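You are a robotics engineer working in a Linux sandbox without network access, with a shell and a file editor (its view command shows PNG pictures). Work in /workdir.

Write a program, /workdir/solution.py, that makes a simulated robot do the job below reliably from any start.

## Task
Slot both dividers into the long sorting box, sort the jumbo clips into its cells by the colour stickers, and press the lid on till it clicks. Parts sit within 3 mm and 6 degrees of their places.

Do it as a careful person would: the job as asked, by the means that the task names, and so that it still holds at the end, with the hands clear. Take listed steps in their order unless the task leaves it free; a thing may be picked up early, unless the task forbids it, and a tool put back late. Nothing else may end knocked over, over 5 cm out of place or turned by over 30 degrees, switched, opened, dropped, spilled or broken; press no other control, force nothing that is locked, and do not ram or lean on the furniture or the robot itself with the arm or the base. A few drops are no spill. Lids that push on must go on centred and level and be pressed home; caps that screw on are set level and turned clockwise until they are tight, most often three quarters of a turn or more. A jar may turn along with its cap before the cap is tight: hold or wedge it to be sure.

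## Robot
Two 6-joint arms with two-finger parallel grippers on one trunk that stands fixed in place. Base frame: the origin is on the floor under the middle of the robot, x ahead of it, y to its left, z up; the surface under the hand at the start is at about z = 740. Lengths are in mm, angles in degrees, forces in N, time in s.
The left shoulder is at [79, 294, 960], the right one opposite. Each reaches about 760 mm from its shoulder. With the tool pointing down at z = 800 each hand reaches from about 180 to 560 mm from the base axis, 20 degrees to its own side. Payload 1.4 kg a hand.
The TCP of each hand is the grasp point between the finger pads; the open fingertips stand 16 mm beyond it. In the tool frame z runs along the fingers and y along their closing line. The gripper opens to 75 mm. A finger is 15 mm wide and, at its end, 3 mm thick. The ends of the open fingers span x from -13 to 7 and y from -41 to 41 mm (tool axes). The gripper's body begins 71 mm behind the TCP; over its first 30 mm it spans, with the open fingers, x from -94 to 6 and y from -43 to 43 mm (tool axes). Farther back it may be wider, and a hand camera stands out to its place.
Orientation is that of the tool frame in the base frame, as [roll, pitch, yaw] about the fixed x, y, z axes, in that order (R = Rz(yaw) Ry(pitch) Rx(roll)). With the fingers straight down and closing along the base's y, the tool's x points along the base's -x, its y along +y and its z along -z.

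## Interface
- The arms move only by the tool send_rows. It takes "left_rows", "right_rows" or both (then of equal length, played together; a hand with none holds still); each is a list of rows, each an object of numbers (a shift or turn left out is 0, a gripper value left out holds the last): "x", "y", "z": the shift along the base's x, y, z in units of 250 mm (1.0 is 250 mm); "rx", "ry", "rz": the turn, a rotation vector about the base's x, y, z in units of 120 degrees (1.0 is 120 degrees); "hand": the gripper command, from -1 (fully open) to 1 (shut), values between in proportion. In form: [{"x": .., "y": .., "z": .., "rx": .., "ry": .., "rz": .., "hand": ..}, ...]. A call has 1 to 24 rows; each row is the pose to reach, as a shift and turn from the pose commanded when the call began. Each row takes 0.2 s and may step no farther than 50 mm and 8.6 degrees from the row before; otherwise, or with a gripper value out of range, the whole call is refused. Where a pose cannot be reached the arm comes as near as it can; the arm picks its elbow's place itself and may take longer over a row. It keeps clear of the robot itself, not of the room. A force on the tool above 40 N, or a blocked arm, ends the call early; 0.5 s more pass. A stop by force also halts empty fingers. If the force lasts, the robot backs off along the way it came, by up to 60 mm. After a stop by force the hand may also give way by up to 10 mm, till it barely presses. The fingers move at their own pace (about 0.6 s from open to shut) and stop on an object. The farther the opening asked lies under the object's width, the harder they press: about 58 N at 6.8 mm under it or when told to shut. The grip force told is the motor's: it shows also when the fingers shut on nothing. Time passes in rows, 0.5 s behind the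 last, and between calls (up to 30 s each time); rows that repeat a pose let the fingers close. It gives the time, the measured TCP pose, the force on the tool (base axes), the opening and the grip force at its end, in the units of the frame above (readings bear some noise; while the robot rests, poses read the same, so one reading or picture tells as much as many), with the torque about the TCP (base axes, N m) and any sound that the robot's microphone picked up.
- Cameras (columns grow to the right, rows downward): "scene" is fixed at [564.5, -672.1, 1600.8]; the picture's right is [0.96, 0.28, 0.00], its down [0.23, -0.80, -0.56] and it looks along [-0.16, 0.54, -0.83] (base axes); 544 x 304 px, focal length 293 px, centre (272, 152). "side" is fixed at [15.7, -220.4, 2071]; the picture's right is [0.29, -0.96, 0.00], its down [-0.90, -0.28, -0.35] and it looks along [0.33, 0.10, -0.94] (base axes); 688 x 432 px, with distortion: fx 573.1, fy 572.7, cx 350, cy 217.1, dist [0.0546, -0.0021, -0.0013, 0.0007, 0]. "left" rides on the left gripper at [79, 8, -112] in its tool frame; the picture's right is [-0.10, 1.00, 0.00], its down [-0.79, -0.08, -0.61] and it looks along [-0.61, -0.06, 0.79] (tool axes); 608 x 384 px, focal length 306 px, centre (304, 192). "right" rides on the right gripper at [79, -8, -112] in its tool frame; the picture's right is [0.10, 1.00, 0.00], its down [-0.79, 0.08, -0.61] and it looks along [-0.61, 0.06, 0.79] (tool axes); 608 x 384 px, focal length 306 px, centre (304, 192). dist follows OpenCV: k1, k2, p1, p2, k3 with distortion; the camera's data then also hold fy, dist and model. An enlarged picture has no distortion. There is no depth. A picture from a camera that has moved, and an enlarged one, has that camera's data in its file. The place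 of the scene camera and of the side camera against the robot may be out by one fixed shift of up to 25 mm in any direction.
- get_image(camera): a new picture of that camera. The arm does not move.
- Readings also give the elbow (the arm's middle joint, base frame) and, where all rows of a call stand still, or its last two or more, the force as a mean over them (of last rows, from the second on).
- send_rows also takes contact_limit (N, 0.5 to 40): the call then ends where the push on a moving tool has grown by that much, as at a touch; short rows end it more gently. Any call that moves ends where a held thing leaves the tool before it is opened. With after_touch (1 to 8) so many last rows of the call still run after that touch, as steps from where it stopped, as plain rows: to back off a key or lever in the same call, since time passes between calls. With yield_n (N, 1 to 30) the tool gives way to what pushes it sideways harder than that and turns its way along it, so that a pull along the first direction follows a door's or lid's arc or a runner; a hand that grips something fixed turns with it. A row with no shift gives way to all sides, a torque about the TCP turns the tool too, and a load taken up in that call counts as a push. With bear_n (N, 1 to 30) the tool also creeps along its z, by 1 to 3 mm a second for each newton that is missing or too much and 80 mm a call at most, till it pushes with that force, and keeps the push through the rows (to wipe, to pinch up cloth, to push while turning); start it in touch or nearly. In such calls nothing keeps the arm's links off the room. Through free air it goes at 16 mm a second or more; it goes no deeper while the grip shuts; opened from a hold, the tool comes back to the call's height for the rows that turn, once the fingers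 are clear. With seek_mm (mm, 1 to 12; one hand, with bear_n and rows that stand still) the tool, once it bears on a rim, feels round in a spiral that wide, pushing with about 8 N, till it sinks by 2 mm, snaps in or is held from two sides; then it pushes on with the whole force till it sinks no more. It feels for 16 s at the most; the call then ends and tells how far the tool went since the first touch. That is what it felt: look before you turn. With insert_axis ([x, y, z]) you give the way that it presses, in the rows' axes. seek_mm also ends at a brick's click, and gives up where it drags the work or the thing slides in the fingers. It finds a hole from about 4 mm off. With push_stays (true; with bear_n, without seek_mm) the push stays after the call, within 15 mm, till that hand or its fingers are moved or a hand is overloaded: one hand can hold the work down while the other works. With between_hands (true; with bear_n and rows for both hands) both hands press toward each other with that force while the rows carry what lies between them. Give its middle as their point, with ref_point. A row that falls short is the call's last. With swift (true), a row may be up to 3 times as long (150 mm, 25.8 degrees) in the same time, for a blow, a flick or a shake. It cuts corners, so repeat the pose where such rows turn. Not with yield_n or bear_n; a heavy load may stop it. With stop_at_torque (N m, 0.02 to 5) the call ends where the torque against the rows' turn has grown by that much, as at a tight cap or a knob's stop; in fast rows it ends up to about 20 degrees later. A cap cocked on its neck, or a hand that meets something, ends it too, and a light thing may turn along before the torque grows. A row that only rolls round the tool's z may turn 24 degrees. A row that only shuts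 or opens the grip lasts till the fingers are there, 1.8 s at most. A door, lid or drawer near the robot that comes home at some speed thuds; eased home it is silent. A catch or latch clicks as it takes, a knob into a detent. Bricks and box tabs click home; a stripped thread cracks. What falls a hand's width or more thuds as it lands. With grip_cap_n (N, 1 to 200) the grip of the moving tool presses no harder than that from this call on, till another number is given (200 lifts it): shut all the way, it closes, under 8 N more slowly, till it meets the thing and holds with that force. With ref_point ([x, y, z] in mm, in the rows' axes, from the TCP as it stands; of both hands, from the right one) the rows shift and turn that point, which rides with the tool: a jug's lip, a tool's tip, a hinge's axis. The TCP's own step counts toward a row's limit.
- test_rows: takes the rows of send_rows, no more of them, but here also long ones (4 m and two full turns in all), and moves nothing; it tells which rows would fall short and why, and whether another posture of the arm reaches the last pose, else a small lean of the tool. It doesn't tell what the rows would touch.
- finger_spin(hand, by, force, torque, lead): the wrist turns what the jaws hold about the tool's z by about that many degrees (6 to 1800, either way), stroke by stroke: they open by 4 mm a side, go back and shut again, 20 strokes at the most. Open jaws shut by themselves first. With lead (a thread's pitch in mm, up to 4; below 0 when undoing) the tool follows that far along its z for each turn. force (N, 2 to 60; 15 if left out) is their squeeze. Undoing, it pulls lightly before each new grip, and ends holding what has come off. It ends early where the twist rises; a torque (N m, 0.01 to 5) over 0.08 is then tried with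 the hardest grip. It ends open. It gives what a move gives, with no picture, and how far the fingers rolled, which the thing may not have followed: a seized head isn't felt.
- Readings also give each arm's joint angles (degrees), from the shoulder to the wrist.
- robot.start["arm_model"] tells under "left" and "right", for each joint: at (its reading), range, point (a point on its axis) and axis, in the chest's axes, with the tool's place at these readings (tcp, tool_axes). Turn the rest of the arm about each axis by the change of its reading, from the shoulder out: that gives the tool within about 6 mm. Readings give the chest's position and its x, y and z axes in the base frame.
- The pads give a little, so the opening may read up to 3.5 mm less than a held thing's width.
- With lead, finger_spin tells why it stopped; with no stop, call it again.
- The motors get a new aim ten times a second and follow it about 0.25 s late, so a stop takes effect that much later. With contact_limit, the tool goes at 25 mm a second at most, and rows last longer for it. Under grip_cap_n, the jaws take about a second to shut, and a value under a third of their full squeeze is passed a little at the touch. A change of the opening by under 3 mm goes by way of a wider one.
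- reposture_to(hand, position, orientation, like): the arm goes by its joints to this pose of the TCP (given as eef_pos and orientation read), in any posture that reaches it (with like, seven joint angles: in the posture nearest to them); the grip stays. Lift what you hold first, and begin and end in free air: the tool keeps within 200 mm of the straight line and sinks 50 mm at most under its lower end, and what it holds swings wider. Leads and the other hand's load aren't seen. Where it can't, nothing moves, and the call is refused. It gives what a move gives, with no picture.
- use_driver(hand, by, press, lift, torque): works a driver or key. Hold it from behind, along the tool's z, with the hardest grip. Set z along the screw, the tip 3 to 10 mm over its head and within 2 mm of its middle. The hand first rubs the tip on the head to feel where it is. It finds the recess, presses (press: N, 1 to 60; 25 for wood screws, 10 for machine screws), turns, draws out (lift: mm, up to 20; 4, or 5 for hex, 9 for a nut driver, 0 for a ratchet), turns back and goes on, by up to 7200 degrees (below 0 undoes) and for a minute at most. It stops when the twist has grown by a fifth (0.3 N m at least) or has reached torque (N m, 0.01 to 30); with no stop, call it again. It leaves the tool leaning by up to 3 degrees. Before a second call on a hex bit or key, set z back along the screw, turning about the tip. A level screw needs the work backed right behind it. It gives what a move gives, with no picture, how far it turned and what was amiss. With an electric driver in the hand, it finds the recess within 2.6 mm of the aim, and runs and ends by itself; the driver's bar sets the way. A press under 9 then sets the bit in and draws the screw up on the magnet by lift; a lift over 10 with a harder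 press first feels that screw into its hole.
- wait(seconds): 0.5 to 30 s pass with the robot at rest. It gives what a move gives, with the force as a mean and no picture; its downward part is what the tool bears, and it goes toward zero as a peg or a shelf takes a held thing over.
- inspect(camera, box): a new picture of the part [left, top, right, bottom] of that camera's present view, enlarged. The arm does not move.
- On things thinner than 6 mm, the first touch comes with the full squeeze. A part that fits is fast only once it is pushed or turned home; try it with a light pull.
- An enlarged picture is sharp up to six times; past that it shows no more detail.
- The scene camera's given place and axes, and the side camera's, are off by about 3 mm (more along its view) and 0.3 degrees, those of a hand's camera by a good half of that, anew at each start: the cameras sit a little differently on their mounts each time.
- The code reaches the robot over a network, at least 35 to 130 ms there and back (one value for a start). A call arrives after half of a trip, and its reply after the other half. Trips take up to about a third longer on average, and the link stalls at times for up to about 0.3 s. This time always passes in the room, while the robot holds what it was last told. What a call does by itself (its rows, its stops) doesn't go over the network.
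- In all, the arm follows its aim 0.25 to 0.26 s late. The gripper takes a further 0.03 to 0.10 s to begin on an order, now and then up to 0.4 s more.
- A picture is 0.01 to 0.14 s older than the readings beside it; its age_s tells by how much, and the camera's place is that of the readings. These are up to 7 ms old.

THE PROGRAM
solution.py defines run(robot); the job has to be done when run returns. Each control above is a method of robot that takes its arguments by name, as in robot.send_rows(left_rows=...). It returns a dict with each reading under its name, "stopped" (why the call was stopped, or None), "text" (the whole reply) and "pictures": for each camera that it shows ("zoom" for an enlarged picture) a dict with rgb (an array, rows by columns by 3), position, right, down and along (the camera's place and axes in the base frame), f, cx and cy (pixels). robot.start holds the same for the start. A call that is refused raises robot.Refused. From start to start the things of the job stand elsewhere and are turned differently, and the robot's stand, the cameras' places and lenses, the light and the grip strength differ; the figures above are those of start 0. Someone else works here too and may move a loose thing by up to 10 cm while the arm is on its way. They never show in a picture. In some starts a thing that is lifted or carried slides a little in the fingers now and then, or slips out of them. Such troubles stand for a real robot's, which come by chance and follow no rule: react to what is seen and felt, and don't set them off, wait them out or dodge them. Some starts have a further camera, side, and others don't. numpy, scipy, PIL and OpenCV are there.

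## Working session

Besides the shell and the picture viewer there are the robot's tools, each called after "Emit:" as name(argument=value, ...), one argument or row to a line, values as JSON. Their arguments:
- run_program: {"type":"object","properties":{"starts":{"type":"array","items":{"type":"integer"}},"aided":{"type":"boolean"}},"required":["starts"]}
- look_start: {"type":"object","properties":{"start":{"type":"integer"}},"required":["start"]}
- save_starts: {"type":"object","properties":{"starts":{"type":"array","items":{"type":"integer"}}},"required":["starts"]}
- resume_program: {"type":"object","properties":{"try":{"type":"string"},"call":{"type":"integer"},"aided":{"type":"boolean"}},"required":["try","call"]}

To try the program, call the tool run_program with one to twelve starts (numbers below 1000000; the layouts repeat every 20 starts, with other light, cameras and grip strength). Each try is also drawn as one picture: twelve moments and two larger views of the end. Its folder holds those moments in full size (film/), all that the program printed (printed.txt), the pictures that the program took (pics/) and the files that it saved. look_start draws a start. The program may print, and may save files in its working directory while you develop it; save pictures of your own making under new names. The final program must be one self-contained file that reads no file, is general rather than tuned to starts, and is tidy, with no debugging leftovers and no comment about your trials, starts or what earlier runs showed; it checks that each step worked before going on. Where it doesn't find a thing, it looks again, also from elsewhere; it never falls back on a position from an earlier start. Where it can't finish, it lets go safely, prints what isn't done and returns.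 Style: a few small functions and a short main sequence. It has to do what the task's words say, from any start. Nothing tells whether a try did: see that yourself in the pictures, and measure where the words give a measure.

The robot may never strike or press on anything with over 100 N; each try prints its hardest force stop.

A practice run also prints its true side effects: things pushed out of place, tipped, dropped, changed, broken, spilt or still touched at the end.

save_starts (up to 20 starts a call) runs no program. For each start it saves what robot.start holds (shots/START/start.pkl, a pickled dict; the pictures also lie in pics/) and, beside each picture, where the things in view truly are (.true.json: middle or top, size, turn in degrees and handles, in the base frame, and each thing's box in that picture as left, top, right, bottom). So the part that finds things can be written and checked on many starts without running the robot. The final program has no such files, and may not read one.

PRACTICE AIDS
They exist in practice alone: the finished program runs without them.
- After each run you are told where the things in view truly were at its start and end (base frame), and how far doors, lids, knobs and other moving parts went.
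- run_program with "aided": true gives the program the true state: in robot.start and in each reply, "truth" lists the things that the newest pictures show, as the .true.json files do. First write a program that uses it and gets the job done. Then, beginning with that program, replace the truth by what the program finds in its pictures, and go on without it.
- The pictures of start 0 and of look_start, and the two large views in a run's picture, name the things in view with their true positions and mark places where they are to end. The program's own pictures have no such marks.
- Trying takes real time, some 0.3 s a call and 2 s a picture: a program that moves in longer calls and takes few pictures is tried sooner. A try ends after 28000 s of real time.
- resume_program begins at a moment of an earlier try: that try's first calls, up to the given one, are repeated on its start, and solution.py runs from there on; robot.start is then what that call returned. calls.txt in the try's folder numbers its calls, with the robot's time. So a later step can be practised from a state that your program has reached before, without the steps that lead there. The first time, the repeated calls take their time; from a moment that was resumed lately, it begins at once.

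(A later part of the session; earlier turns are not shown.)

```bash
cd /workdir; cat > tools/base.py <<'E'
import numpy as np, pickle, time
from scipy.spatial.transform import Rotation as Rot
LOG=[]
class Rec:
    def __init__(s,robot):
        s.r=robot; s.start=robot.start; s.Refused=robot.Refused; LOG.append(('start',{},robot.start)); s.last=robot.start
    def __getattr__(s,n):
        f=getattr(s.r,n)
        def g(**k):
            r=f(**k); LOG.append((n,k,r))
            if 'right_eef_pos' in r: s.last=r
            return r
        return g
def save(): pickle.dump(LOG,open('log.pkl','wb'))
def pose(r,h): return np.array(r[h+'_eef_pos'],float),Rot.from_euler('xyz',r[h+'_orientation'],degrees=True).as_matrix()
def down(yaw,lean=0):
    return Rot.from_euler('z',yaw,degrees=True).as_matrix()@Rot.from_euler('y',lean,degrees=True).as_matrix()@np.diag([-1.,1,-1])
def shift(rb,h,d,rv=(0,0,0),hand=None,step=40,turn=8,hold=0,**k):
    d=np.array(d,float); rv=np.array(rv,float)
    n=int(max(1,np.ceil(np.linalg.norm(d)/step),np.ceil(np.linalg.norm(rv)/turn)))
    assert n+hold<=24
    rows=[]
    for i in list(range(1,n+1))+[n]*hold:
        a=i/n; row=dict(zip(('x','y','z','rx','ry','rz'),map(float,[*(d*a/250),*(rv*a/120)])))
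        if hand is not None: row['hand']=float(hand)
        rows.append(row)
    return rb.send_rows(**{h+'_rows':rows},**k)
def goto(rb,h,p,R,**k):
    p0,R0=pose(rb.last,h)
    r=shift(rb,h,np.array(p)-p0,Rot.from_matrix(R@R0.T).as_rotvec(degrees=True),**k)
    p1,R1=pose(r,h)
    print('goto',h,np.round(p,1),'err',np.round(p1-p,1),np.round(Rot.from_matrix(R1@R.T).as_rotvec(degrees=True),2),r['stopped'],r[h+'_wrist_force'],r[h+'_joint angles'],'t',r['t'])
    return r
E
cat tools/base.py > solution.py; cat >> solution.py <<'E'
def run(robot):
    rb=Rec(robot)
    try: main(rb)
    finally: save()
def main(rb):
    print(rb.start.get('truth'))
    T={t['name']:t for t in (rb.start['truth']['things'] if isinstance(rb.start['truth'],dict) else rb.start['truth'])}
    b=np.array(T['long sorting box']['centre'])
    r=goto(rb,'right',b+[0,0,70],down(0))
    print(r['text']); print(r.keys(), list(r['pictures']))
    r=rb.get_image(camera='right'); print(r['text'],r.keys())
    r=rb.inspect(camera='right',box=[150,20,458,214]); print(r['text'],r.keys(),{k:(v if k!='rgb' else v.shape) for k,v in r['pictures']['zoom'].items()})
    r=rb.inspect(camera='right',box=[220,50,320,130]); print({k:(v if k!='rgb' else v.shape) for k,v in r['pictures']['zoom'].items()})
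    r=goto(rb,'right',b+[0,0,50],down(85))
    r=rb.get_image(camera='right')
    r=rb.inspect(camera='right',box=[200,20,400,220])
    r=shift(rb,'right',[0,0,0],hand=1,hold=3)
    r=rb.get_image(camera='right')
    r=rb.inspect(camera='right',box=[254,110,354,190])
    b=np.array(T['slotted block']['centre'])
    r=goto(rb,'right',b+[0,0,60],down(85),hand=-1)
    r=rb.get_image(camera='right')
    r=rb.inspect(camera='right',box=[200,0,400,160])
    r=goto(rb,'right',b+[0,0,60],down(10),hand=-1)
    r=rb.inspect(camera='right',box=[200,0,400,160])
    b=np.array(T['long box lid']['centre'])
    r=goto(rb,'right',b+[0,0,70],down(16),hand=-1)
    r=rb.get_image(camera='right')
    r=rb.inspect(camera='right',box=[120,20,320,160])
    r=goto(rb,'right',b+[0,0,70],down(-74),hand=-1)
    r=rb.get_image(camera='right')
    r=rb.inspect(camera='right',box=[200,0,400,220])
    r=rb.get_image(camera='scene')
    r=rb.inspect(camera='scene',box=[60,120,260,304])
    r=rb.inspect(camera='scene',box=[0,0,544,304]);print({k:(v if k!='rgb' else v.shape) for k,v in r['pictures']['zoom'].items()})
E
```

```text
(no output)
```

Emit:
run_program(
  starts=[9],
  aided=true,
)

```text
start 9: the program ran to its end; ended at 16 s after 24 calls; force stops 0; side effects: none; picture: runs/003_start9/film.png
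truly, at the start (base frame, mm): long sorting box middle [403.0, -57.0, 750.0], turned 85.0 degrees; box divider middle [299.0, -201.0, 755.0], turned -85.0 degrees; box divider middle [304.0, -251.0, 755.0], turned -85.0 degrees; jumbo clip middle [260.0, 250.0, 751.0], turned -98.0 degrees; jumbo clip middle [255.0, 165.0, 751.0], turned 72.0 degrees; jumbo clip middle [306.0, 245.0, 751.0], turned -90.0 degrees; jumbo clip middle [300.0, 160.0, 751.0], turned 103.0 degrees; jumbo clip middle [348.0, 239.0, 751.0], turned -83.0 degrees; jumbo clip middle [342.0, 156.0, 751.0], turned 73.0 degrees; jumbo clip middle [393.0, 235.0, 751.0], turned 87.0 degrees; jumbo clip middle [390.0, 154.0, 751.0], turned -103.0 degrees; jumbo clip middle [441.0, 232.0, 751.0], turned -103.0 degrees; jumbo clip middle [433.0, 148.0, 751.0], turned -103.0 degrees; long box lid middle [405.0, -313.0, 744.0], turned -74.0 degrees; ribbed sorting mat middle [347.0, 198.0, 745.0], turned -95.0 degrees; slotted block middle [301.0, -225.0, 747.0], turned -85.0 degrees
truly, at the end (base frame, mm): long sorting box middle [403.0, -57.0, 750.0], turned 85.0 degrees; box divider middle [299.0, -201.0, 755.0], turned -85.0 degrees; box divider middle [304.0, -251.0, 755.0], turned -85.0 degrees; jumbo clip middle [260.0, 250.0, 751.0], turned -98.0 degrees; jumbo clip middle [255.0, 165.0, 751.0], turned 72.0 degrees; jumbo clip middle [306.0, 245.0, 751.0], turned -90.0 degrees; jumbo clip middle [300.0, 160.0, 751.0], turned 103.0 degrees; jumbo clip middle [348.0, 239.0, 751.0], turned -83.0 degrees; jumbo clip middle [342.0, 156.0, 751.0], turned 73.0 degrees; jumbo clip middle [393.0, 235.0, 751.0], turned 87.0 degrees; jumbo clip middle [390.0, 154.0, 751.0], turned -103.0 degrees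; jumbo clip middle [441.0, 232.0, 751.0], turned -103.0 degrees; jumbo clip middle [433.0, 148.0, 751.0], turned -103.0 degrees; long box lid middle [405.0, -313.0, 744.0], turned -74.0 degrees; slotted block middle [301.0, -225.0, 747.0], turned -85.0 degrees; ribbed sorting mat middle [347.0, 198.0, 745.0], turned -95.0 degrees
]
right_wrist_force: [-5.0, -2.0, 0.2]
right_ft_torque: [0.0, 0.02, -0.04]
right_opening: 75.1
right_grasp_force: 0.1
right_joint angles: [32.0, 46.9, 0.0, 74.0, 59.2, 89.7, 32.0]
right_elbow: [236.3, -185.2, 1140.5]
right joints allow a turn about the tool's z of: [80.0, -150.0]
chest position: [-0.0, -0.2, 959.8]
chest axes: [[1.0, 0.0, 0.0], [0.0, 1.0, 0.0], [0.0, 0.0, 1.0]]
dict_keys(['stopped', 'text', 't', 'left_eef_pos', 'left_orientation', 'left_wrist_force', 'left_ft_torque', 'left_opening', 'left_grasp_force', 'left_joint angles', 'left_elbow', 'right_eef_pos', 'right_orientation', 'right_wrist_force', 'right_ft_torque', 'right_opening', 'right_grasp_force', 'right_joint angles', 'right_elbow', "right joints allow a turn about the tool's z of", 'chest position', 'chest axes', 'truth', 'pictures']) []
taken dict_keys(['stopped', 'text', 'taken', 'truth', 'pictures'])
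1.97 times; it has an f, cx and cy of its own dict_keys(['stopped', 'text', '1.97 times; it has an f, cx and cy of its own', 'truth', 'pictures']) {'position': array([320.6, -67.1, 938.1]), 'right': array([-0.0957,  0.9954,  0.0046]), 'down': array([0.7901, 0.0732, 0.6087]), 'along': array([ 0.6055,  0.0619, -0.7934]), 'f': 604.0, 'cx': 304.0, 'cy': 340.1, 'age_s': 0.094, 'rgb': (384, 608, 3)}
{'position': array([320.7, -67.2, 938.1]), 'right': array([-0.0954,  0.9955,  0.0045]), 'down': array([0.7901, 0.073 , 0.6087]), 'along': array([ 0.6055,  0.0617, -0.7935]), 'f': 1468.8, 'cx': 467.2, 'cy': 681.6, 'age_s': 0.087, 'rgb': (384, 608, 3)}
goto right [403. -57. 800.] err [  0.9  -1.5 -13. ] [-0.42  0.84 -0.5 ] None [0.2, -0.5, -0.6] [39.3, 50.4, 0.0, 77.2, 53.4, 89.9, -45.2] t 4.7
goto right [ 301. -225.  807.] err [1.5 4.8 5.2] [ 0.09 -0.11  0.3 ] None [3.6, 2.8, -0.7] [26.7, 13.8, 0.0, 130.4, 35.7, 90.0, -58.6] t 8.3
goto right [ 301. -225.  807.] err [-1.4 -2.1  1.8] [-0.29 -0.66  0.7 ] None [-2.0, 0.0, 0.9] [16.3, 17.4, 0.0, 126.4, 35.7, 90.5, 5.6] t 10.9
goto right [ 405. -313.  814.] err [1.  1.3 2.6] [-0.76 -0.63 -0.9 ] None [-5.4, 0.9, -0.8] [0.3, 33.5, 0.0, 99.4, 46.5, 90.7, -14.9] t 12.4
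goto right [ 405. -313.  814.] err [ 0.  -0.6 -7. ] [0.42 0.33 0.9 ] None [0.0, -0.2, 0.0] [-9.1, 30.6, 0.0, 107.0, 42.8, 89.6, 64.0] t 15.5
{'position': array([ 867.9,  -61.9, 1500. ]), 'right': array([0.041 , 0.9992, 0.    ]), 'down': array([ 0.73  , -0.0299, -0.6828]), 'along': array([-0.6822,  0.028 , -0.7306]), 'f': 410.9, 'cx': 272.0, 'cy': 152.0, 'age_s': 0.082, 'rgb': (304, 544, 3)}
```

```bash
cd /workdir; ls -R runs/003_start9 | head -70; cat runs/003_start9/calls.txt; cat > tools/mont.py <<'E'
import sys,cv2,numpy as np,os
def mont(ims,out,cols=3,size=(608,384),labels=None):
    L=[]
    for i,im in enumerate(ims):
        im=cv2.resize(im,size,interpolation=cv2.INTER_AREA if im.shape[1]>size[0] else cv2.INTER_CUBIC).copy()
        if labels: cv2.putText(im,str(labels[i]),(5,16),0,.5,(0,255,255),1)
        L.append(im)
    while len(L)%cols: L.append(np.zeros_like(L[0]))
    cv2.imwrite(out,np.vstack([np.hstack(L[i:i+cols]) for i in range(0,len(L),cols)]))
if __name__=='__main__':
    fs=sys.argv[3:]
    mont([cv2.imread(f) for f in fs],sys.argv[1],int(sys.argv[2]),labels=[os.path.basename(f) for f in fs])
E
python3 tools/mont.py tmp/a.png 3 $(ls runs/003_start9/pics/*.png | grep -v 000_)
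```

```text
runs/003_start9:
calls.txt
film
film.png
log.pkl
pics
printed.txt
solution.py

runs/003_start9/film:
00_0s.png
01_0s.png
02_7s.png
03_7s.png
04_7s.png
05_12s.png
06_12s.png
07_16s.png
08_16s.png
09_16s.png
10_16s.png
11_16s.png

runs/003_start9/pics:
000_left.json
000_left.png
000_right.json
000_right.png
000_scene.json
000_scene.png
000_side.json
000_side.png
002_right.json
002_right.png
003_zoom.json
003_zoom.png
004_zoom.json
004_zoom.png
006_right.json
006_right.png
007_zoom.json
007_zoom.png
010_right.json
010_right.png
011_zoom.json
011_zoom.png
013_right.json
013_right.png
014_zoom.json
014_zoom.png
016_zoom.json
016_zoom.png
019_right.json
019_right.png
020_zoom.json
020_zoom.png
022_right.json
022_right.png
023_zoom.json
023_zoom.png
024_scene.json
024_scene.png
025_zoom.json
025_zoom.png
026_zoom.json
026_zoom.png
1 1.6 s send_rows
2 1.6 s get_image
3 1.7 s inspect
4 1.7 s inspect
5 4.7 s send_rows
6 4.8 s get_image
7 4.8 s inspect
8 6.6 s send_rows
9 6.6 s get_image
10 6.7 s inspect
11 8.3 s send_rows
12 8.3 s get_image
13 8.4 s inspect
14 10.9 s send_rows
15 11.0 s inspect
16 12.4 s send_rows
17 12.4 s get_image
18 12.5 s inspect
19 15.5 s send_rows
20 15.6 s get_image
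21 15.7 s inspect
22 15.7 s get_image
23 15.8 s inspect
24 15.8 s inspect
```

View /workdir/tmp/a.png

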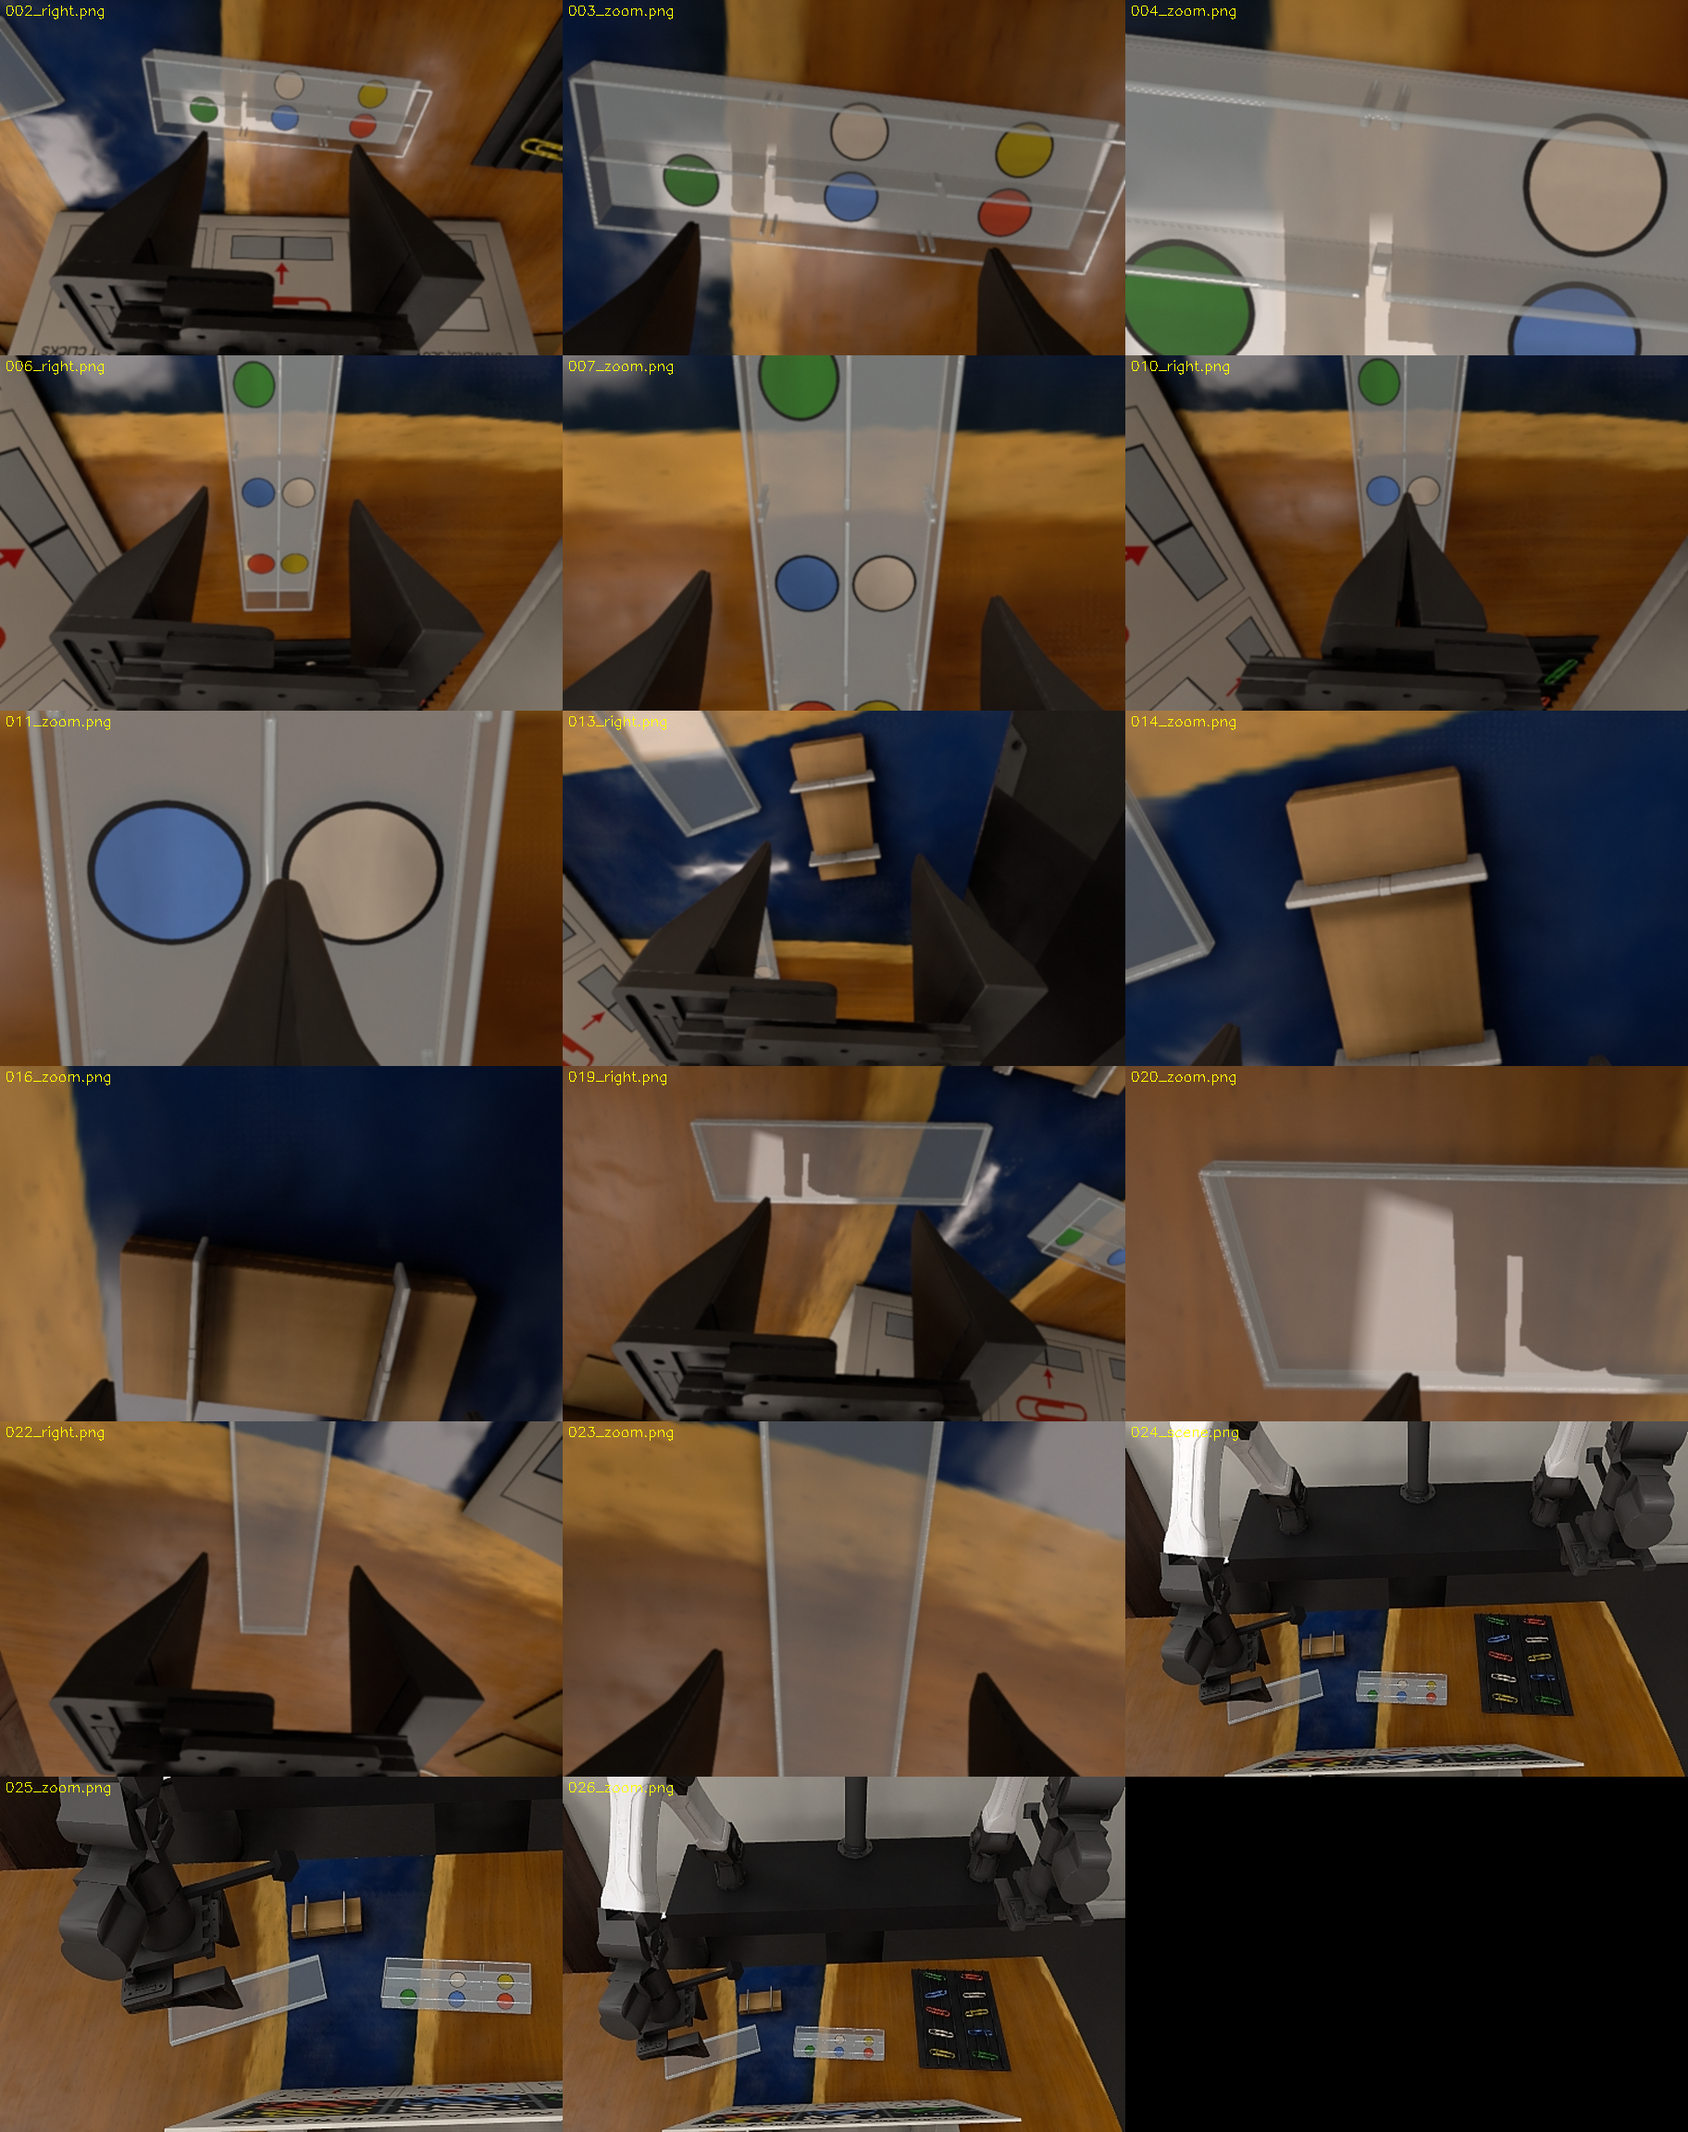

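```bash
cd /workdir; cat >> tools/base.py <<'E'
class Kin:
    def __init__(s,start,h):
        m=start['arm_model'][h]; k=[0,1,3,4,5,6]; c=np.array(start['chest position'])
        s.at=np.array(m['at'])[k]; s.rng=np.array(m['range'])[k]; s.pt=np.array(m['point'])[k]+c
        s.ax=np.array(m['axis'])[k]; s.ax/=np.linalg.norm(s.ax,axis=1)[:,None]
        s.tcp=np.array(m['tcp'])+c; s.R=Rot.from_matrix(np.array(m['tool_axes']).T).as_matrix()
    def fk(s,q,jac=False):
        R=np.eye(3); t=np.zeros(3); A=[];P=[]
        Ms=Rot.from_rotvec(s.ax*(q-s.at)[:,None],degrees=True).as_matrix()
        for M,a,p in zip(Ms,s.ax,s.pt):
            A.append(R@a);P.append(R@p+t)
            t=t+R@(p-M@p); R=R@M
        p=R@s.tcp+t
        if jac:
            A=np.array(A); return p,R@s.R,np.vstack([np.cross(A,p-np.array(P)).T*np.pi/180,A.T])
        return p,R@s.R
    def ik(s,p,R,q):
        q=np.array(q,float)
        for _ in range(50):
            p0,R0,J=s.fk(q,True)
            e=np.r_[p-p0,Rot.from_matrix(R@R0.T).as_rotvec(degrees=True)]
            if abs(e).max()<1e-4: break
            d=np.linalg.solve(J.T@J+1e-4*np.eye(6),J.T@e)
            q+=d*min(1,15/abs(d).max())
        return q
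def joints(r,h): return np.array(r[h+'_joint angles'])[[0,1,3,4,5,6]]
E
cat > tmp/t.py <<'E'
import sys; sys.path.insert(0,'tools')
from base import *
np.set_printoptions(precision=2,suppress=True,linewidth=200)
L=pickle.load(open('runs/003_start9/log.pkl','rb'))
K=Kin(L[0][2],'right')
pc,Rc=pose(L[0][2],'right')
for n,k,r in L:
    if 'right_eef_pos' in r:
        q=joints(r,'right'); p,R=K.fk(q); p1,R1=pose(r,'right')
        if n=='send_rows':
            w=k['right_rows'][-1]; pc=pc+250*np.array([w[a] for a in 'xyz']); Rc=Rot.from_rotvec([120*w['r'+a] for a in 'xyz'],degrees=True).as_matrix()@Rc
        print(p-p1,Rot.from_matrix(R@R1.T).as_rotvec(degrees=True),'meas-cmd',p1-pc,K.ik(p1,R1,q)-K.ik(pc,Rc,q))
E
python3 tmp/t.py
```

```text
[-0.17 -0.11 -0.43] [-0.06  0.11  0.  ] meas-cmd [0. 0. 0.] [0. 0. 0. 0. 0. 0.]
[-0.56 -0.26 -0.3 ] [-0.    0.04  0.1 ] meas-cmd [-2.4 -2.   6. ] [-0.16 -1.13  0.65  0.54 -0.28 -0.06]
[-0.04 -0.34 -0.68] [-0.14 -0.01  0.  ] meas-cmd [-1.5 -3.5 -7. ] [-0.34  1.17 -0.31  0.35 -0.21  0.26]
[ 0.3  -0.29 -0.45] [ 0.01  0.03 -0.1 ] meas-cmd [-1.7 -2.5 -6.6] [-0.16  1.08 -0.25  0.23 -0.07  0.24]
[ 0.   -0.17  0.  ] [-0.05  0.02 -0.  ] meas-cmd [-0.2  2.3 -1.4] [ 0.53  1.17 -0.99  0.73  0.15  0.63]
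[-0.06 -0.16 -0.08] [-0.06  0.04 -0.  ] meas-cmd [-1.6  0.2  0.4] [ 0.04 -0.35  0.37 -0.06 -0.31 -0.55]
[ 0.1  -0.12 -0.09] [0.06 0.02 0.1 ] meas-cmd [-0.6  1.5  3. ] [ 0.39 -0.89  0.62 -0.28  0.47  0.69]
[ 0.05 -0.66 -0.34] [ 0.03 -0.   -0.  ] meas-cmd [-0.6  0.9 -4. ] [ 0.27  1.01 -0.53  0.28  0.26 -0.32]
```

```bash
cd /workdir; cat >> tools/base.py <<'E'
np.set_printoptions(precision=2,suppress=True,linewidth=200)
class Arm:
    def __init__(s,rb,h):
        s.rb=rb;s.h=h;s.K=Kin(rb.start,h);s.pc,s.Rc=pose(rb.start,h)
    def cmd(s,p,R,**k):
        r=shift(s.rb,s.h,p-s.pc,Rot.from_matrix(R@s.Rc.T).as_rotvec(degrees=True),**k); s.pc=np.array(p,float);s.Rc=R
        if r['stopped']: print('STOP',r['stopped'])
        return r
    def q(s): return s.K.ik(*pose(s.rb.last,s.h),joints(s.rb.last,s.h))
    def qc(s): return s.K.ik(s.pc,s.Rc,joints(s.rb.last,s.h))
def things(r):
    return {t['name']:t for t in (r['truth']['things'] if isinstance(r['truth'],dict) else r['truth'])}
def run(robot):
    rb=Rec(robot)
    try: main(rb)
    finally: save()
E
cat tools/base.py > solution.py; cat >> solution.py <<'E'
def main(rb):
    T=things(rb.start); A=Arm(rb,'right')
    b=np.array(T['long sorting box']['centre'])
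    A.cmd(b+[0,0,85],down(0))
    q0=A.qc()
    rb.get_image(camera='right')
    for i in range(3):
        r=rb.wait(seconds=1); print('wait',A.q()-q0,r['right_wrist_force'])
    for j in range(6):
        for a in [.5,1,1.5,2,2.1,2.2,2.3,2.4,2.5,'p',2,1.5,1,.5,0,-.25,-.5,-.75,-1,-2,'p',0]:
            if a=='p': rb.get_image(camera='right'); continue
            q=q0.copy(); q[j]+=a
            r=A.cmd(*A.K.fk(q)); print(j,a,A.q()-q0,r['right_wrist_force'],r['t'])
    for yaw,lean,d in [(45,0,[0,0,80]),(90,0,[0,0,80]),(130,0,[0,0,80]),(90,0,[0,0,80]),(0,0,[0,0,80]),(-45,0,[0,0,80]),(-80,0,[0,0,80]),(0,0,[-100,0,150]),(0,0,[-150,-100,150]),(0,0,[-100,100,150]),(0,0,[0,-120,150]),(0,-20,[40,0,100]),(0,25,[-80,0,130]),(0,0,[-30,0,200])]:
        r=A.cmd(b+d,down(yaw,lean)); print(yaw,lean,d,A.q()-A.qc())
        rb.get_image(camera='right')
E
```

```text
(no output)
```

Emit:
run_program(
  starts=[4,10,25],
  aided=true,
)

```text
start 4: the program ran to its end; ended at 126 s after 165 calls; force stops 0; side effects: none; picture: runs/004_start4/film.png
truly, at the start (base frame, mm): long sorting box middle [443.0, -108.0, 750.0], turned 155.0 degrees; box divider middle [448.0, -212.0, 755.0], turned -93.0 degrees; box divider middle [445.0, -262.0, 755.0], turned -93.0 degrees; jumbo clip middle [370.0, 169.0, 751.0], turned -92.0 degrees; jumbo clip middle [375.0, 85.0, 751.0], turned 78.0 degrees; jumbo clip middle [416.0, 169.0, 751.0], turned -84.0 degrees; jumbo clip middle [420.0, 85.0, 751.0], turned 109.0 degrees; jumbo clip middle [459.0, 168.0, 751.0], turned -76.0 degrees; jumbo clip middle [462.0, 86.0, 751.0], turned 79.0 degrees; jumbo clip middle [504.0, 169.0, 751.0], turned 94.0 degrees; jumbo clip middle [510.0, 89.0, 751.0], turned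 -97.0 degrees; jumbo clip middle [552.0, 172.0, 751.0], turned -97.0 degrees; jumbo clip middle [553.0, 87.0, 751.0], turned -97.0 degrees; long box lid middle [605.0, -381.0, 744.0], turned 0.0 degrees; ribbed sorting mat middle [462.0, 128.0, 745.0], turned -88.0 degrees; slotted block middle [447.0, -237.0, 747.0], turned -93.0 degrees
truly, at the end (base frame, mm): long sorting box middle [443.0, -108.0, 750.0], turned 155.0 degrees; box divider middle [448.0, -212.0, 755.0], turned -93.0 degrees; box divider middle [445.0, -262.0, 755.0], turned -93.0 degrees; jumbo clip middle [370.0, 169.0, 751.0], turned -92.0 degrees; jumbo clip middle [375.0, 85.0, 751.0], turned 78.0 degrees; jumbo clip middle [416.0, 169.0, 751.0], turned -84.0 degrees; jumbo clip middle [420.0, 85.0, 751.0], turned 109.0 degrees; jumbo clip middle [459.0, 168.0, 751.0], turned -76.0 degrees; jumbo clip middle [462.0, 86.0, 751.0], turned 79.0 degrees; jumbo clip middle [504.0, 169.0, 751.0], turned 94.0 degrees; jumbo clip middle [510.0, 89.0, 751.0], turned -97.0 degrees; jumbo clip middle [552.0, 172.0, 751.0], turned -97.0 degrees; jumbo clip middle [553.0, 87.0, 751.0], turned -97.0 degrees; long box lid middle [605.0, -381.0, 744.0], turned 0.0 degrees; slotted block middle [447.0, -237.0, 747.0], turned -93.0 degrees; ribbed sorting mat middle [462.0, 128.0, 745.0], turned -88.0 degrees
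.9
4 -0.25 [-0.1  -0.31  0.39 -0.1   0.45  0.  ] [0.4, -0.7, -0.2] 79.7
4 -0.5 [-0.12 -0.28  0.33 -0.05  0.   -0.02] [4.0, 2.1, 0.0] 80.4
4 -0.75 [-0.09 -0.26  0.33 -0.02 -0.13  0.01] [0.9, -0.5, -0.7] 81.2
4 -1 [-0.1  -0.22  0.3  -0.02 -0.36  0.  ] [0.4, 0.8, -0.4] 82.0
4 -2 [-0.29 -0.25  0.32 -0.05 -1.43 -0.09] [-0.7, 0.1, -0.6] 82.7
4 0 [-0.27 -0.31  0.34 -0.07 -0.31  0.03] [4.0, 2.5, -0.6] 83.6
5 0.5 [ 0.   -0.27  0.4  -0.17 -0.09  0.2 ] [-2.8, -1.9, 0.4] 84.6
5 1 [-0.12 -0.27  0.35 -0.16 -0.18  0.18] [1.1, -0.2, 0.3] 85.3
5 1.5 [-0.18 -0.21  0.27 -0.14 -0.18  0.62] [0.6, 0.3, 0.6] 86.1
5 2 [-0.15 -0.31  0.4  -0.18 -0.18  1.25] [1.2, 0.5, 0.2] 86.8
5 2.1 [-0.13 -0.3   0.38 -0.17 -0.18  1.27] [1.1, 0.7, 0.6] 87.6
5 2.2 [-0.26 -0.35  0.42 -0.16 -0.18  1.74] [3.2, 1.6, -1.2] 88.3
5 2.3 [-0.13 -0.32  0.43 -0.19 -0.18  1.77] [0.2, 0.1, 0.3] 89.1
5 2.4 [-0.13 -0.32  0.43 -0.19 -0.18  1.77] [1.1, 0.3, 0.0] 89.9
5 2.5 [-0.13 -0.32  0.44 -0.21 -0.18  1.77] [0.6, 0.1, 0.1] 90.6
5 2 [-0.06 -0.24  0.36 -0.12 -0.22  1.64] [-2.9, -2.1, -0.5] 91.4
5 1.5 [-0.07 -0.29  0.41 -0.21 -0.18  1.53] [-0.3, 0.2, 0.3] 92.2
5 1 [-0.11 -0.3   0.42 -0.21 -0.18  1.49] [-0.8, 0.1, 0.1] 92.9
5 0.5 [-0.08 -0.34  0.43 -0.18 -0.18  1.02] [-0.4, 0.3, 0.3] 93.7
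5 0 [-0.12 -0.18  0.22 -0.04 -0.22  0.48] [-1.9, -0.3, -1.1] 94.5
5 -0.25 [-0.08 -0.29  0.38 -0.18 -0.18  0.12] [-0.9, -0.8, 0.1] 95.2
5 -0.5 [-0.08 -0.29  0.38 -0.18 -0.18  0.12] [-0.9, -0.4, -0.2] 96.0
5 -0.75 [-0.11 -0.23  0.27 -0.13 -0.18 -0.41] [1.1, 0.8, 0.0] 96.7
5 -1 [-0.1  -0.25  0.31 -0.15 -0.18 -0.4 ] [-0.2, 0.7, -0.1] 97.5
5 -2 [-0.13 -0.24  0.33 -0.16 -0.18 -1.43] [-0.8, -0.8, -0.2] 98.2
5 0 [-0.   -0.37  0.48 -0.29 -0.14 -0.6 ] [4.0, 1.4, -0.3] 99.0
45 0 [0, 0, 80] [-0.46 -0.79 -0.38  0.31 -0.25  0.44]
90 0 [0, 0, 80] [-0.51  1.06 -0.46  0.46 -0.19  0.29]
130 0 [0, 0, 80] [-0.27  0.88 -0.44  0.38 -0.1   0.32]
90 0 [0, 0, 80] [ 0.32 -0.81  0.44 -0.12 -0.05 -0.38]
0 0 [0, 0, 80] [ 0.37  0.19  0.55 -0.43 -0.03 -0.43]
-45 0 [0, 0, 80] [ 0.3   0.53  0.15  0.08  0.01 -0.5 ]
-80 0 [0, 0, 80] [ 0.26  0.89 -0.31  0.37  0.13 -0.43]
0 0 [-100, 0, 150] [-0.36  0.82 -0.32 -0.5  -0.    0.44]
0 0 [-150, -100, 150] [ 0.47  0.37 -0.47  0.7   0.21  0.67]
0 0 [-100, 100, 150] [-0.12 -0.84  0.65 -0.23 -0.17 -0.22]
0 0 [0, -120, 150] [ 0.13 -1.33  0.97 -0.58  0.37  0.43]
0 -20 [40, 0, 100] [-0.16 -0.95  0.37 -0.06 -0.48 -0.62]
0 25 [-80, 0, 130] [ 0.01 -2.8   3.16 -4.37  1.68  0.95]
0 0 [-30, 0, 200] [-0.16 -0.67  3.14 -3.33  0.52 -0.46]

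start 10: the program ran to its end; ended at 124 s after 165 calls; force stops 0; side effects: none; picture: runs/004_start10/film.png
truly, at the start (base frame, mm): long sorting box middle [374.0, -93.0, 750.0], turned -17.0 degrees; box divider middle [400.0, -194.0, 755.0], turned -78.0 degrees; box divider middle [410.0, -243.0, 755.0], turned -78.0 degrees; jumbo clip middle [325.0, 143.0, 751.0], turned -95.0 degrees; jumbo clip middle [325.0, 59.0, 751.0], turned 75.0 degrees; jumbo clip middle [371.0, 141.0, 751.0], turned -87.0 degrees; jumbo clip middle [370.0, 56.0, 751.0], turned 106.0 degrees; jumbo clip middle [414.0, 138.0, 751.0], turned -80.0 degrees; jumbo clip middle [412.0, 55.0, 751.0], turned 76.0 degrees; jumbo clip middle [459.0, 136.0, 751.0], turned 90.0 degrees; jumbo clip middle [460.0, 55.0, 751.0], turned -100.0 degrees; jumbo clip middle [507.0, 135.0, 751.0], turned -100.0 degrees; jumbo clip middle [503.0, 51.0, 751.0], turned -100.0 degrees; long box lid middle [586.0, -441.0, 744.0], turned -7.0 degrees; slotted block middle [405.0, -218.0, 747.0], turned -78.0 degrees; ribbed sorting mat middle [414.0, 97.0, 745.0], turned -91.0 degrees
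truly, at the end (base frame, mm): long sorting box middle [374.0, -93.0, 750.0], turned -17.0 degrees; box divider middle [400.0, -194.0, 755.0], turned -78.0 degrees; box divider middle [410.0, -243.0, 755.0], turned -78.0 degrees; jumbo clip middle [325.0, 143.0, 751.0], turned -95.0 degrees; jumbo clip middle [325.0, 59.0, 751.0], turned 75.0 degrees; jumbo clip middle [371.0, 141.0, 751.0], turned -87.0 degrees; jumbo clip middle [370.0, 56.0, 751.0], turned 106.0 degrees; jumbo clip middle [414.0, 138.0, 751.0], turned -80.0 degrees; jumbo clip middle [412.0, 55.0, 751.0], turned 76.0 degrees; jumbo clip middle [459.0, 136.0, 751.0], turned 90.0 degrees; jumbo clip middle [460.0, 55.0, 751.0], turned -100.0 degrees; jumbo clip middle [507.0, 135.0, 751.0], turned -100.0 degrees; jumbo clip middle [503.0, 51.0, 751.0], turned -100.0 degrees; long box lid middle [586.0, -441.0, 744.0], turned -7.0 degrees; slotted block middle [405.0, -218.0, 747.0], turned -78.0 degrees; ribbed sorting mat middle [414.0, 97.0, 745.0], turned -91.0 degrees
08 -0.12 -0.05  0.01  0.32  0.02] [-0.1, -0.7, -0.6] 78.9
4 -0.5 [-0.14 -0.12 -0.04  0.01 -0.26 -0.04] [-0.6, -0.6, -0.4] 79.6
4 -0.75 [-0.15 -0.14 -0.03  0.02 -0.26 -0.05] [-0.2, -0.5, -0.3] 80.4
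4 -1 [-0.2  -0.18  0.1  -0.11 -0.93  0.01] [0.5, 0.3, 0.1] 81.1
4 -2 [-0.13 -0.11 -0.   -0.01 -1.43 -0.02] [-0.2, -0.8, -0.5] 81.9
4 0 [-0.33 -0.05 -0.07  0.05 -0.53 -0.03] [-2.9, -1.5, 0.0] 82.7
5 0.5 [-0.11 -0.06 -0.08  0.07 -0.31  0.39] [-0.9, -0.6, -0.1] 83.4
5 1 [-0.12 -0.12  0.   -0.04 -0.26  0.38] [-0.6, -0.7, -0.1] 84.2
5 1.5 [-0.22 -0.18  0.09 -0.11 -0.34  0.88] [0.3, 0.8, 0.1] 84.9
5 2 [-0.14 -0.16  0.01  0.3  -0.33  1.56] [1.3, -0.3, -0.3] 85.7
5 2.1 [-0.14 -0.14  0.03  0.27 -0.33  1.56] [-2.3, -1.4, -0.2] 86.4
5 2.2 [-0.06 -0.17  0.01  0.19 -0.14  1.84] [0.3, 0.2, -0.1] 87.2
5 2.3 [-0.06 -0.19  0.07  0.15 -0.14  1.84] [0.2, -1.5, 0.4] 87.9
5 2.4 [-0.12 -0.12 -0.03  0.27 -0.19  1.88] [-1.3, -0.8, 0.7] 88.7
5 2.5 [-0.12 -0.12 -0.03  0.27 -0.19  1.88] [-0.5, -1.5, 0.2] 89.4
5 2 [-0.18 -0.16  0.04  0.19 -0.28  1.82] [0.5, 1.2, 0.3] 90.2
5 1.5 [-0.17 -0.15  0.02  0.19 -0.28  1.63] [0.2, 0.6, -0.2] 91.0
5 1 [-0.23 -0.03 -0.11  0.21 -0.27  1.07] [-0.6, -0.1, 0.2] 91.7
5 0.5 [-0.11 -0.02 -0.13  0.22 -0.27  0.59] [-0.7, 0.1, -0.2] 92.5
5 0 [-0.17 -0.03 -0.13  0.23 -0.27  0.53] [-0.7, 0.6, 0.8] 93.2
5 -0.25 [-0.1  -0.1  -0.06  0.15 -0.22  0.  ] [1.3, 1.2, 0.2] 94.0
5 -0.5 [-0.21 -0.11 -0.    0.18 -0.27 -0.01] [0.7, -0.2, -0.4] 94.8
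5 -0.75 [-0.16 -0.11  0.    0.18 -0.27 -0.46] [0.0, -0.7, 0.6] 95.5
5 -1 [-0.06 -0.14  0.07  0.07 -0.22 -0.56] [-0.8, -0.6, 0.7] 96.3
5 -2 [-0.21 -0.15  0.01  0.21 -0.27 -1.71] [-0.2, -0.6, -0.4] 97.0
5 0 [-0.09 -0.11 -0.03  0.21 -0.27 -0.49] [-0.5, -0.2, 1.0] 97.8
45 0 [0, 0, 80] [-0.37 -0.59 -0.17  0.5  -0.25  0.53]
90 0 [0, 0, 80] [-0.33  0.77 -0.4   0.43 -0.13  0.47]
130 0 [0, 0, 80] [-0.36  0.74 -0.45  0.51 -0.1   0.24]
90 0 [0, 0, 80] [ 0.23 -0.54  0.26  0.14 -0.02 -0.37]
0 0 [0, 0, 80] [ 0.16  0.73 -0.56  0.5  -0.04 -0.44]
-45 0 [0, 0, 80] [ 0.08  0.94 -0.64  0.55 -0.03 -0.72]
-80 0 [0, 0, 80] [-0.08  0.56 -0.15  0.2  -0.07 -0.48]
0 0 [-100, 0, 150] [-0.47  0.7  -0.09 -0.38 -0.19  0.03]
0 0 [-150, -100, 150] [-0.03  0.31 -0.5   0.63 -0.01  0.07]
0 0 [-100, 100, 150] [-0.22 -1.04  1.24 -1.01 -0.29 -0.52]
0 0 [0, -120, 150] [-0.01 -0.51  0.68 -0.22  0.22  0.09]
0 -20 [40, 0, 100] [-0.31 -0.51 -0.43  0.58 -0.61 -0.35]
0 25 [-80, 0, 130] [-0.14 -0.71  0.5  -0.41  0.16  0.01]
0 0 [-30, 0, 200] [-0.28  0.84  0.41  0.65 -0.36 -0.3 ]

start 25: the program ran to its end; ended at 129 s after 165 calls; force stops 0; side effects: none; picture: runs/004_start25/film.png
truly, at the start (base frame, mm): long sorting box middle [424.0, -188.0, 750.0], turned 3.0 degrees; box divider middle [384.0, -321.0, 755.0], turned -65.0 degrees; box divider middle [404.0, -366.0, 755.0], turned -65.0 degrees; jumbo clip middle [351.0, 77.0, 751.0], turned -85.0 degrees; jumbo clip middle [366.0, -6.0, 751.0], turned 85.0 degrees; jumbo clip middle [397.0, 82.0, 751.0], turned -77.0 degrees; jumbo clip middle [411.0, -1.0, 751.0], turned 116.0 degrees; jumbo clip middle [439.0, 87.0, 751.0], turned -69.0 degrees; jumbo clip middle [453.0, 5.0, 751.0], turned 86.0 degrees; jumbo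 clip middle [484.0, 93.0, 751.0], turned 101.0 degrees; jumbo clip middle [500.0, 13.0, 751.0], turned -90.0 degrees; jumbo clip middle [531.0, 101.0, 751.0], turned -90.0 degrees; jumbo clip middle [543.0, 17.0, 751.0], turned -90.0 degrees; long box lid middle [519.0, -404.0, 744.0], turned -98.0 degrees; slotted block middle [394.0, -343.0, 747.0], turned -65.0 degrees; ribbed sorting mat middle [447.0, 47.0, 745.0], turned -81.0 degrees
truly, at the end (base frame, mm): long sorting box middle [424.0, -188.0, 750.0], turned 3.0 degrees; box divider middle [384.0, -321.0, 755.0], turned -65.0 degrees; box divider middle [404.0, -366.0, 755.0], turned -65.0 degrees; jumbo clip middle [351.0, 77.0, 751.0], turned -85.0 degrees; jumbo clip middle [366.0, -6.0, 751.0], turned 85.0 degrees; jumbo clip middle [397.0, 82.0, 751.0], turned -77.0 degrees; jumbo clip middle [411.0, -1.0, 751.0], turned 116.0 degrees; jumbo clip middle [439.0, 87.0, 751.0], turned -69.0 degrees; jumbo clip middle [453.0, 5.0, 751.0], turned 86.0 degrees; jumbo clip middle [484.0, 93.0, 751.0], turned 101.0 degrees; jumbo clip middle [500.0, 13.0, 751.0], turned -90.0 degrees; jumbo clip middle [531.0, 101.0, 751.0], turned -90.0 degrees; jumbo clip middle [543.0, 17.0, 751.0], turned -90.0 degrees; long box lid middle [519.0, -404.0, 744.0], turned -98.0 degrees; slotted block middle [394.0, -343.0, 747.0], turned -65.0 degrees; ribbed sorting mat middle [447.0, 47.0, 745.0], turned -81.0 degrees
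11 -0.11  0.14  0.44  0.01] [-2.1, -1.0, -0.3] 82.0
4 -0.5 [-0.22 -0.16 -0.09  0.13 -0.07 -0.02] [-1.4, -0.6, -0.6] 82.8
4 -0.75 [-0.15 -0.17 -0.07  0.12 -0.07 -0.05] [0.4, 0.3, -0.1] 83.5
4 -1 [-0.18 -0.14 -0.02  0.   -0.58 -0.08] [-0.4, -0.4, -0.5] 84.3
4 -2 [-0.23 -0.09 -0.16  0.15 -1.53 -0.03] [0.7, 0.6, -0.2] 85.1
4 0 [-0.05 -0.07 -0.15  0.21 -0.41  0.05] [-4.5, -1.7, -0.9] 86.0
5 0.5 [-0.19 -0.04 -0.21  0.26 -0.32  0.21] [-5.2, -1.0, -0.4] 87.0
5 1 [-0.02 -0.09 -0.17 -0.04 -0.33  0.48] [1.1, 0.0, 0.6] 87.8
5 1.5 [-0.1  -0.11 -0.08 -0.02 -0.36  1.  ] [-1.0, -0.2, 0.3] 88.6
5 2 [-0.01 -0.07 -0.17  0.11 -0.07  1.79] [-0.1, 0.3, 1.0] 89.3
5 2.1 [ 0.01 -0.09 -0.12  0.06 -0.16  1.81] [-1.0, -0.8, -0.6] 90.1
5 2.2 [-0.   -0.08 -0.09  0.02 -0.16  1.8 ] [-2.3, -0.7, -0.4] 90.9
5 2.3 [-0.   -0.07 -0.14  0.06 -0.16  1.8 ] [-1.5, -1.2, 0.0] 91.7
5 2.4 [-0.06 -0.04 -0.22  0.1  -0.16  1.84] [-1.0, -1.2, 0.5] 92.5
5 2.5 [ 0.01 -0.09 -0.11  0.04 -0.16  2.01] [-3.2, -1.1, -0.3] 93.2
5 2 [-0.05 -0.12 -0.12 -0.17 -0.29  1.95] [3.2, 0.8, -0.1] 94.1
5 1.5 [-0.03 -0.06 -0.16  0.06 -0.16  1.97] [-1.8, 0.6, 0.2] 94.9
5 1 [-0.03 -0.05 -0.15  0.05 -0.16  1.37] [-2.8, -0.3, -0.1] 95.6
5 0.5 [-0.07 -0.06 -0.19  0.09 -0.16  0.73] [-2.4, -0.7, 0.8] 96.4
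5 0 [-0.05 -0.06 -0.19 -0.12 -0.21  0.25] [1.9, -0.2, 0.3] 97.2
5 -0.25 [-0.08 -0.06 -0.16 -0.06 -0.24  0.12] [0.5, 0.3, -0.4] 98.0
5 -0.5 [-0.15 -0.06 -0.15 -0.06 -0.24  0.05] [0.2, 0.1, 0.8] 98.7
5 -0.75 [-0.04 -0.05 -0.16 -0.03 -0.14 -0.44] [-0.6, -0.1, 0.1] 99.5
5 -1 [-0.03 -0.01 -0.2   0.06 -0.17 -0.43] [-2.5, -1.6, 0.2] 100.3
5 -2 [-0.11 -0.03 -0.18 -0.03 -0.15 -1.71] [-2.0, 0.5, 1.0] 101.1
5 0 [-0.05 -0.08 -0.12  0.06 -0.17 -0.55] [-3.1, -0.9, -0.1] 101.9
45 0 [0, 0, 80] [-0.44  0.17 -0.49  0.5  -0.14  0.36]
90 0 [0, 0, 80] [-0.32  0.76 -0.15  0.21 -0.14  0.38]
130 0 [0, 0, 80] [-0.17  0.98 -0.56  0.34 -0.1   0.53]
90 0 [0, 0, 80] [ 0.1  -0.77  0.87 -0.37 -0.11 -0.5 ]
0 0 [0, 0, 80] [ 0.27 -0.12 -0.57  0.28  0.01 -0.43]
-45 0 [0, 0, 80] [ 0.3   0.99 -0.73  0.91  0.05 -0.2 ]
-80 0 [0, 0, 80] [ 0.02  0.77 -0.41  0.34  0.1  -0.38]
0 0 [-100, 0, 150] [-0.5   0.45  0.05 -0.66 -0.15  0.  ]
0 0 [-150, -100, 150] [-0.13  0.15 -0.08  0.54  0.17 -0.03]
0 0 [-100, 100, 150] [-0.2  -0.87 -0.08  0.37 -0.33 -0.4 ]
0 0 [0, -120, 150] [ 0.54 -1.16  0.89 -0.23  0.2   0.64]
0 -20 [40, 0, 100] [-0.06  0.32 -0.76  1.27 -0.38 -0.07]
0 25 [-80, 0, 130] [-0.1  -0.53  0.54 -0.36  0.65 -0.05]
0 0 [-30, 0, 200] [-0.43  1.07  0.06  0.72 -0.43 -0.44]
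```

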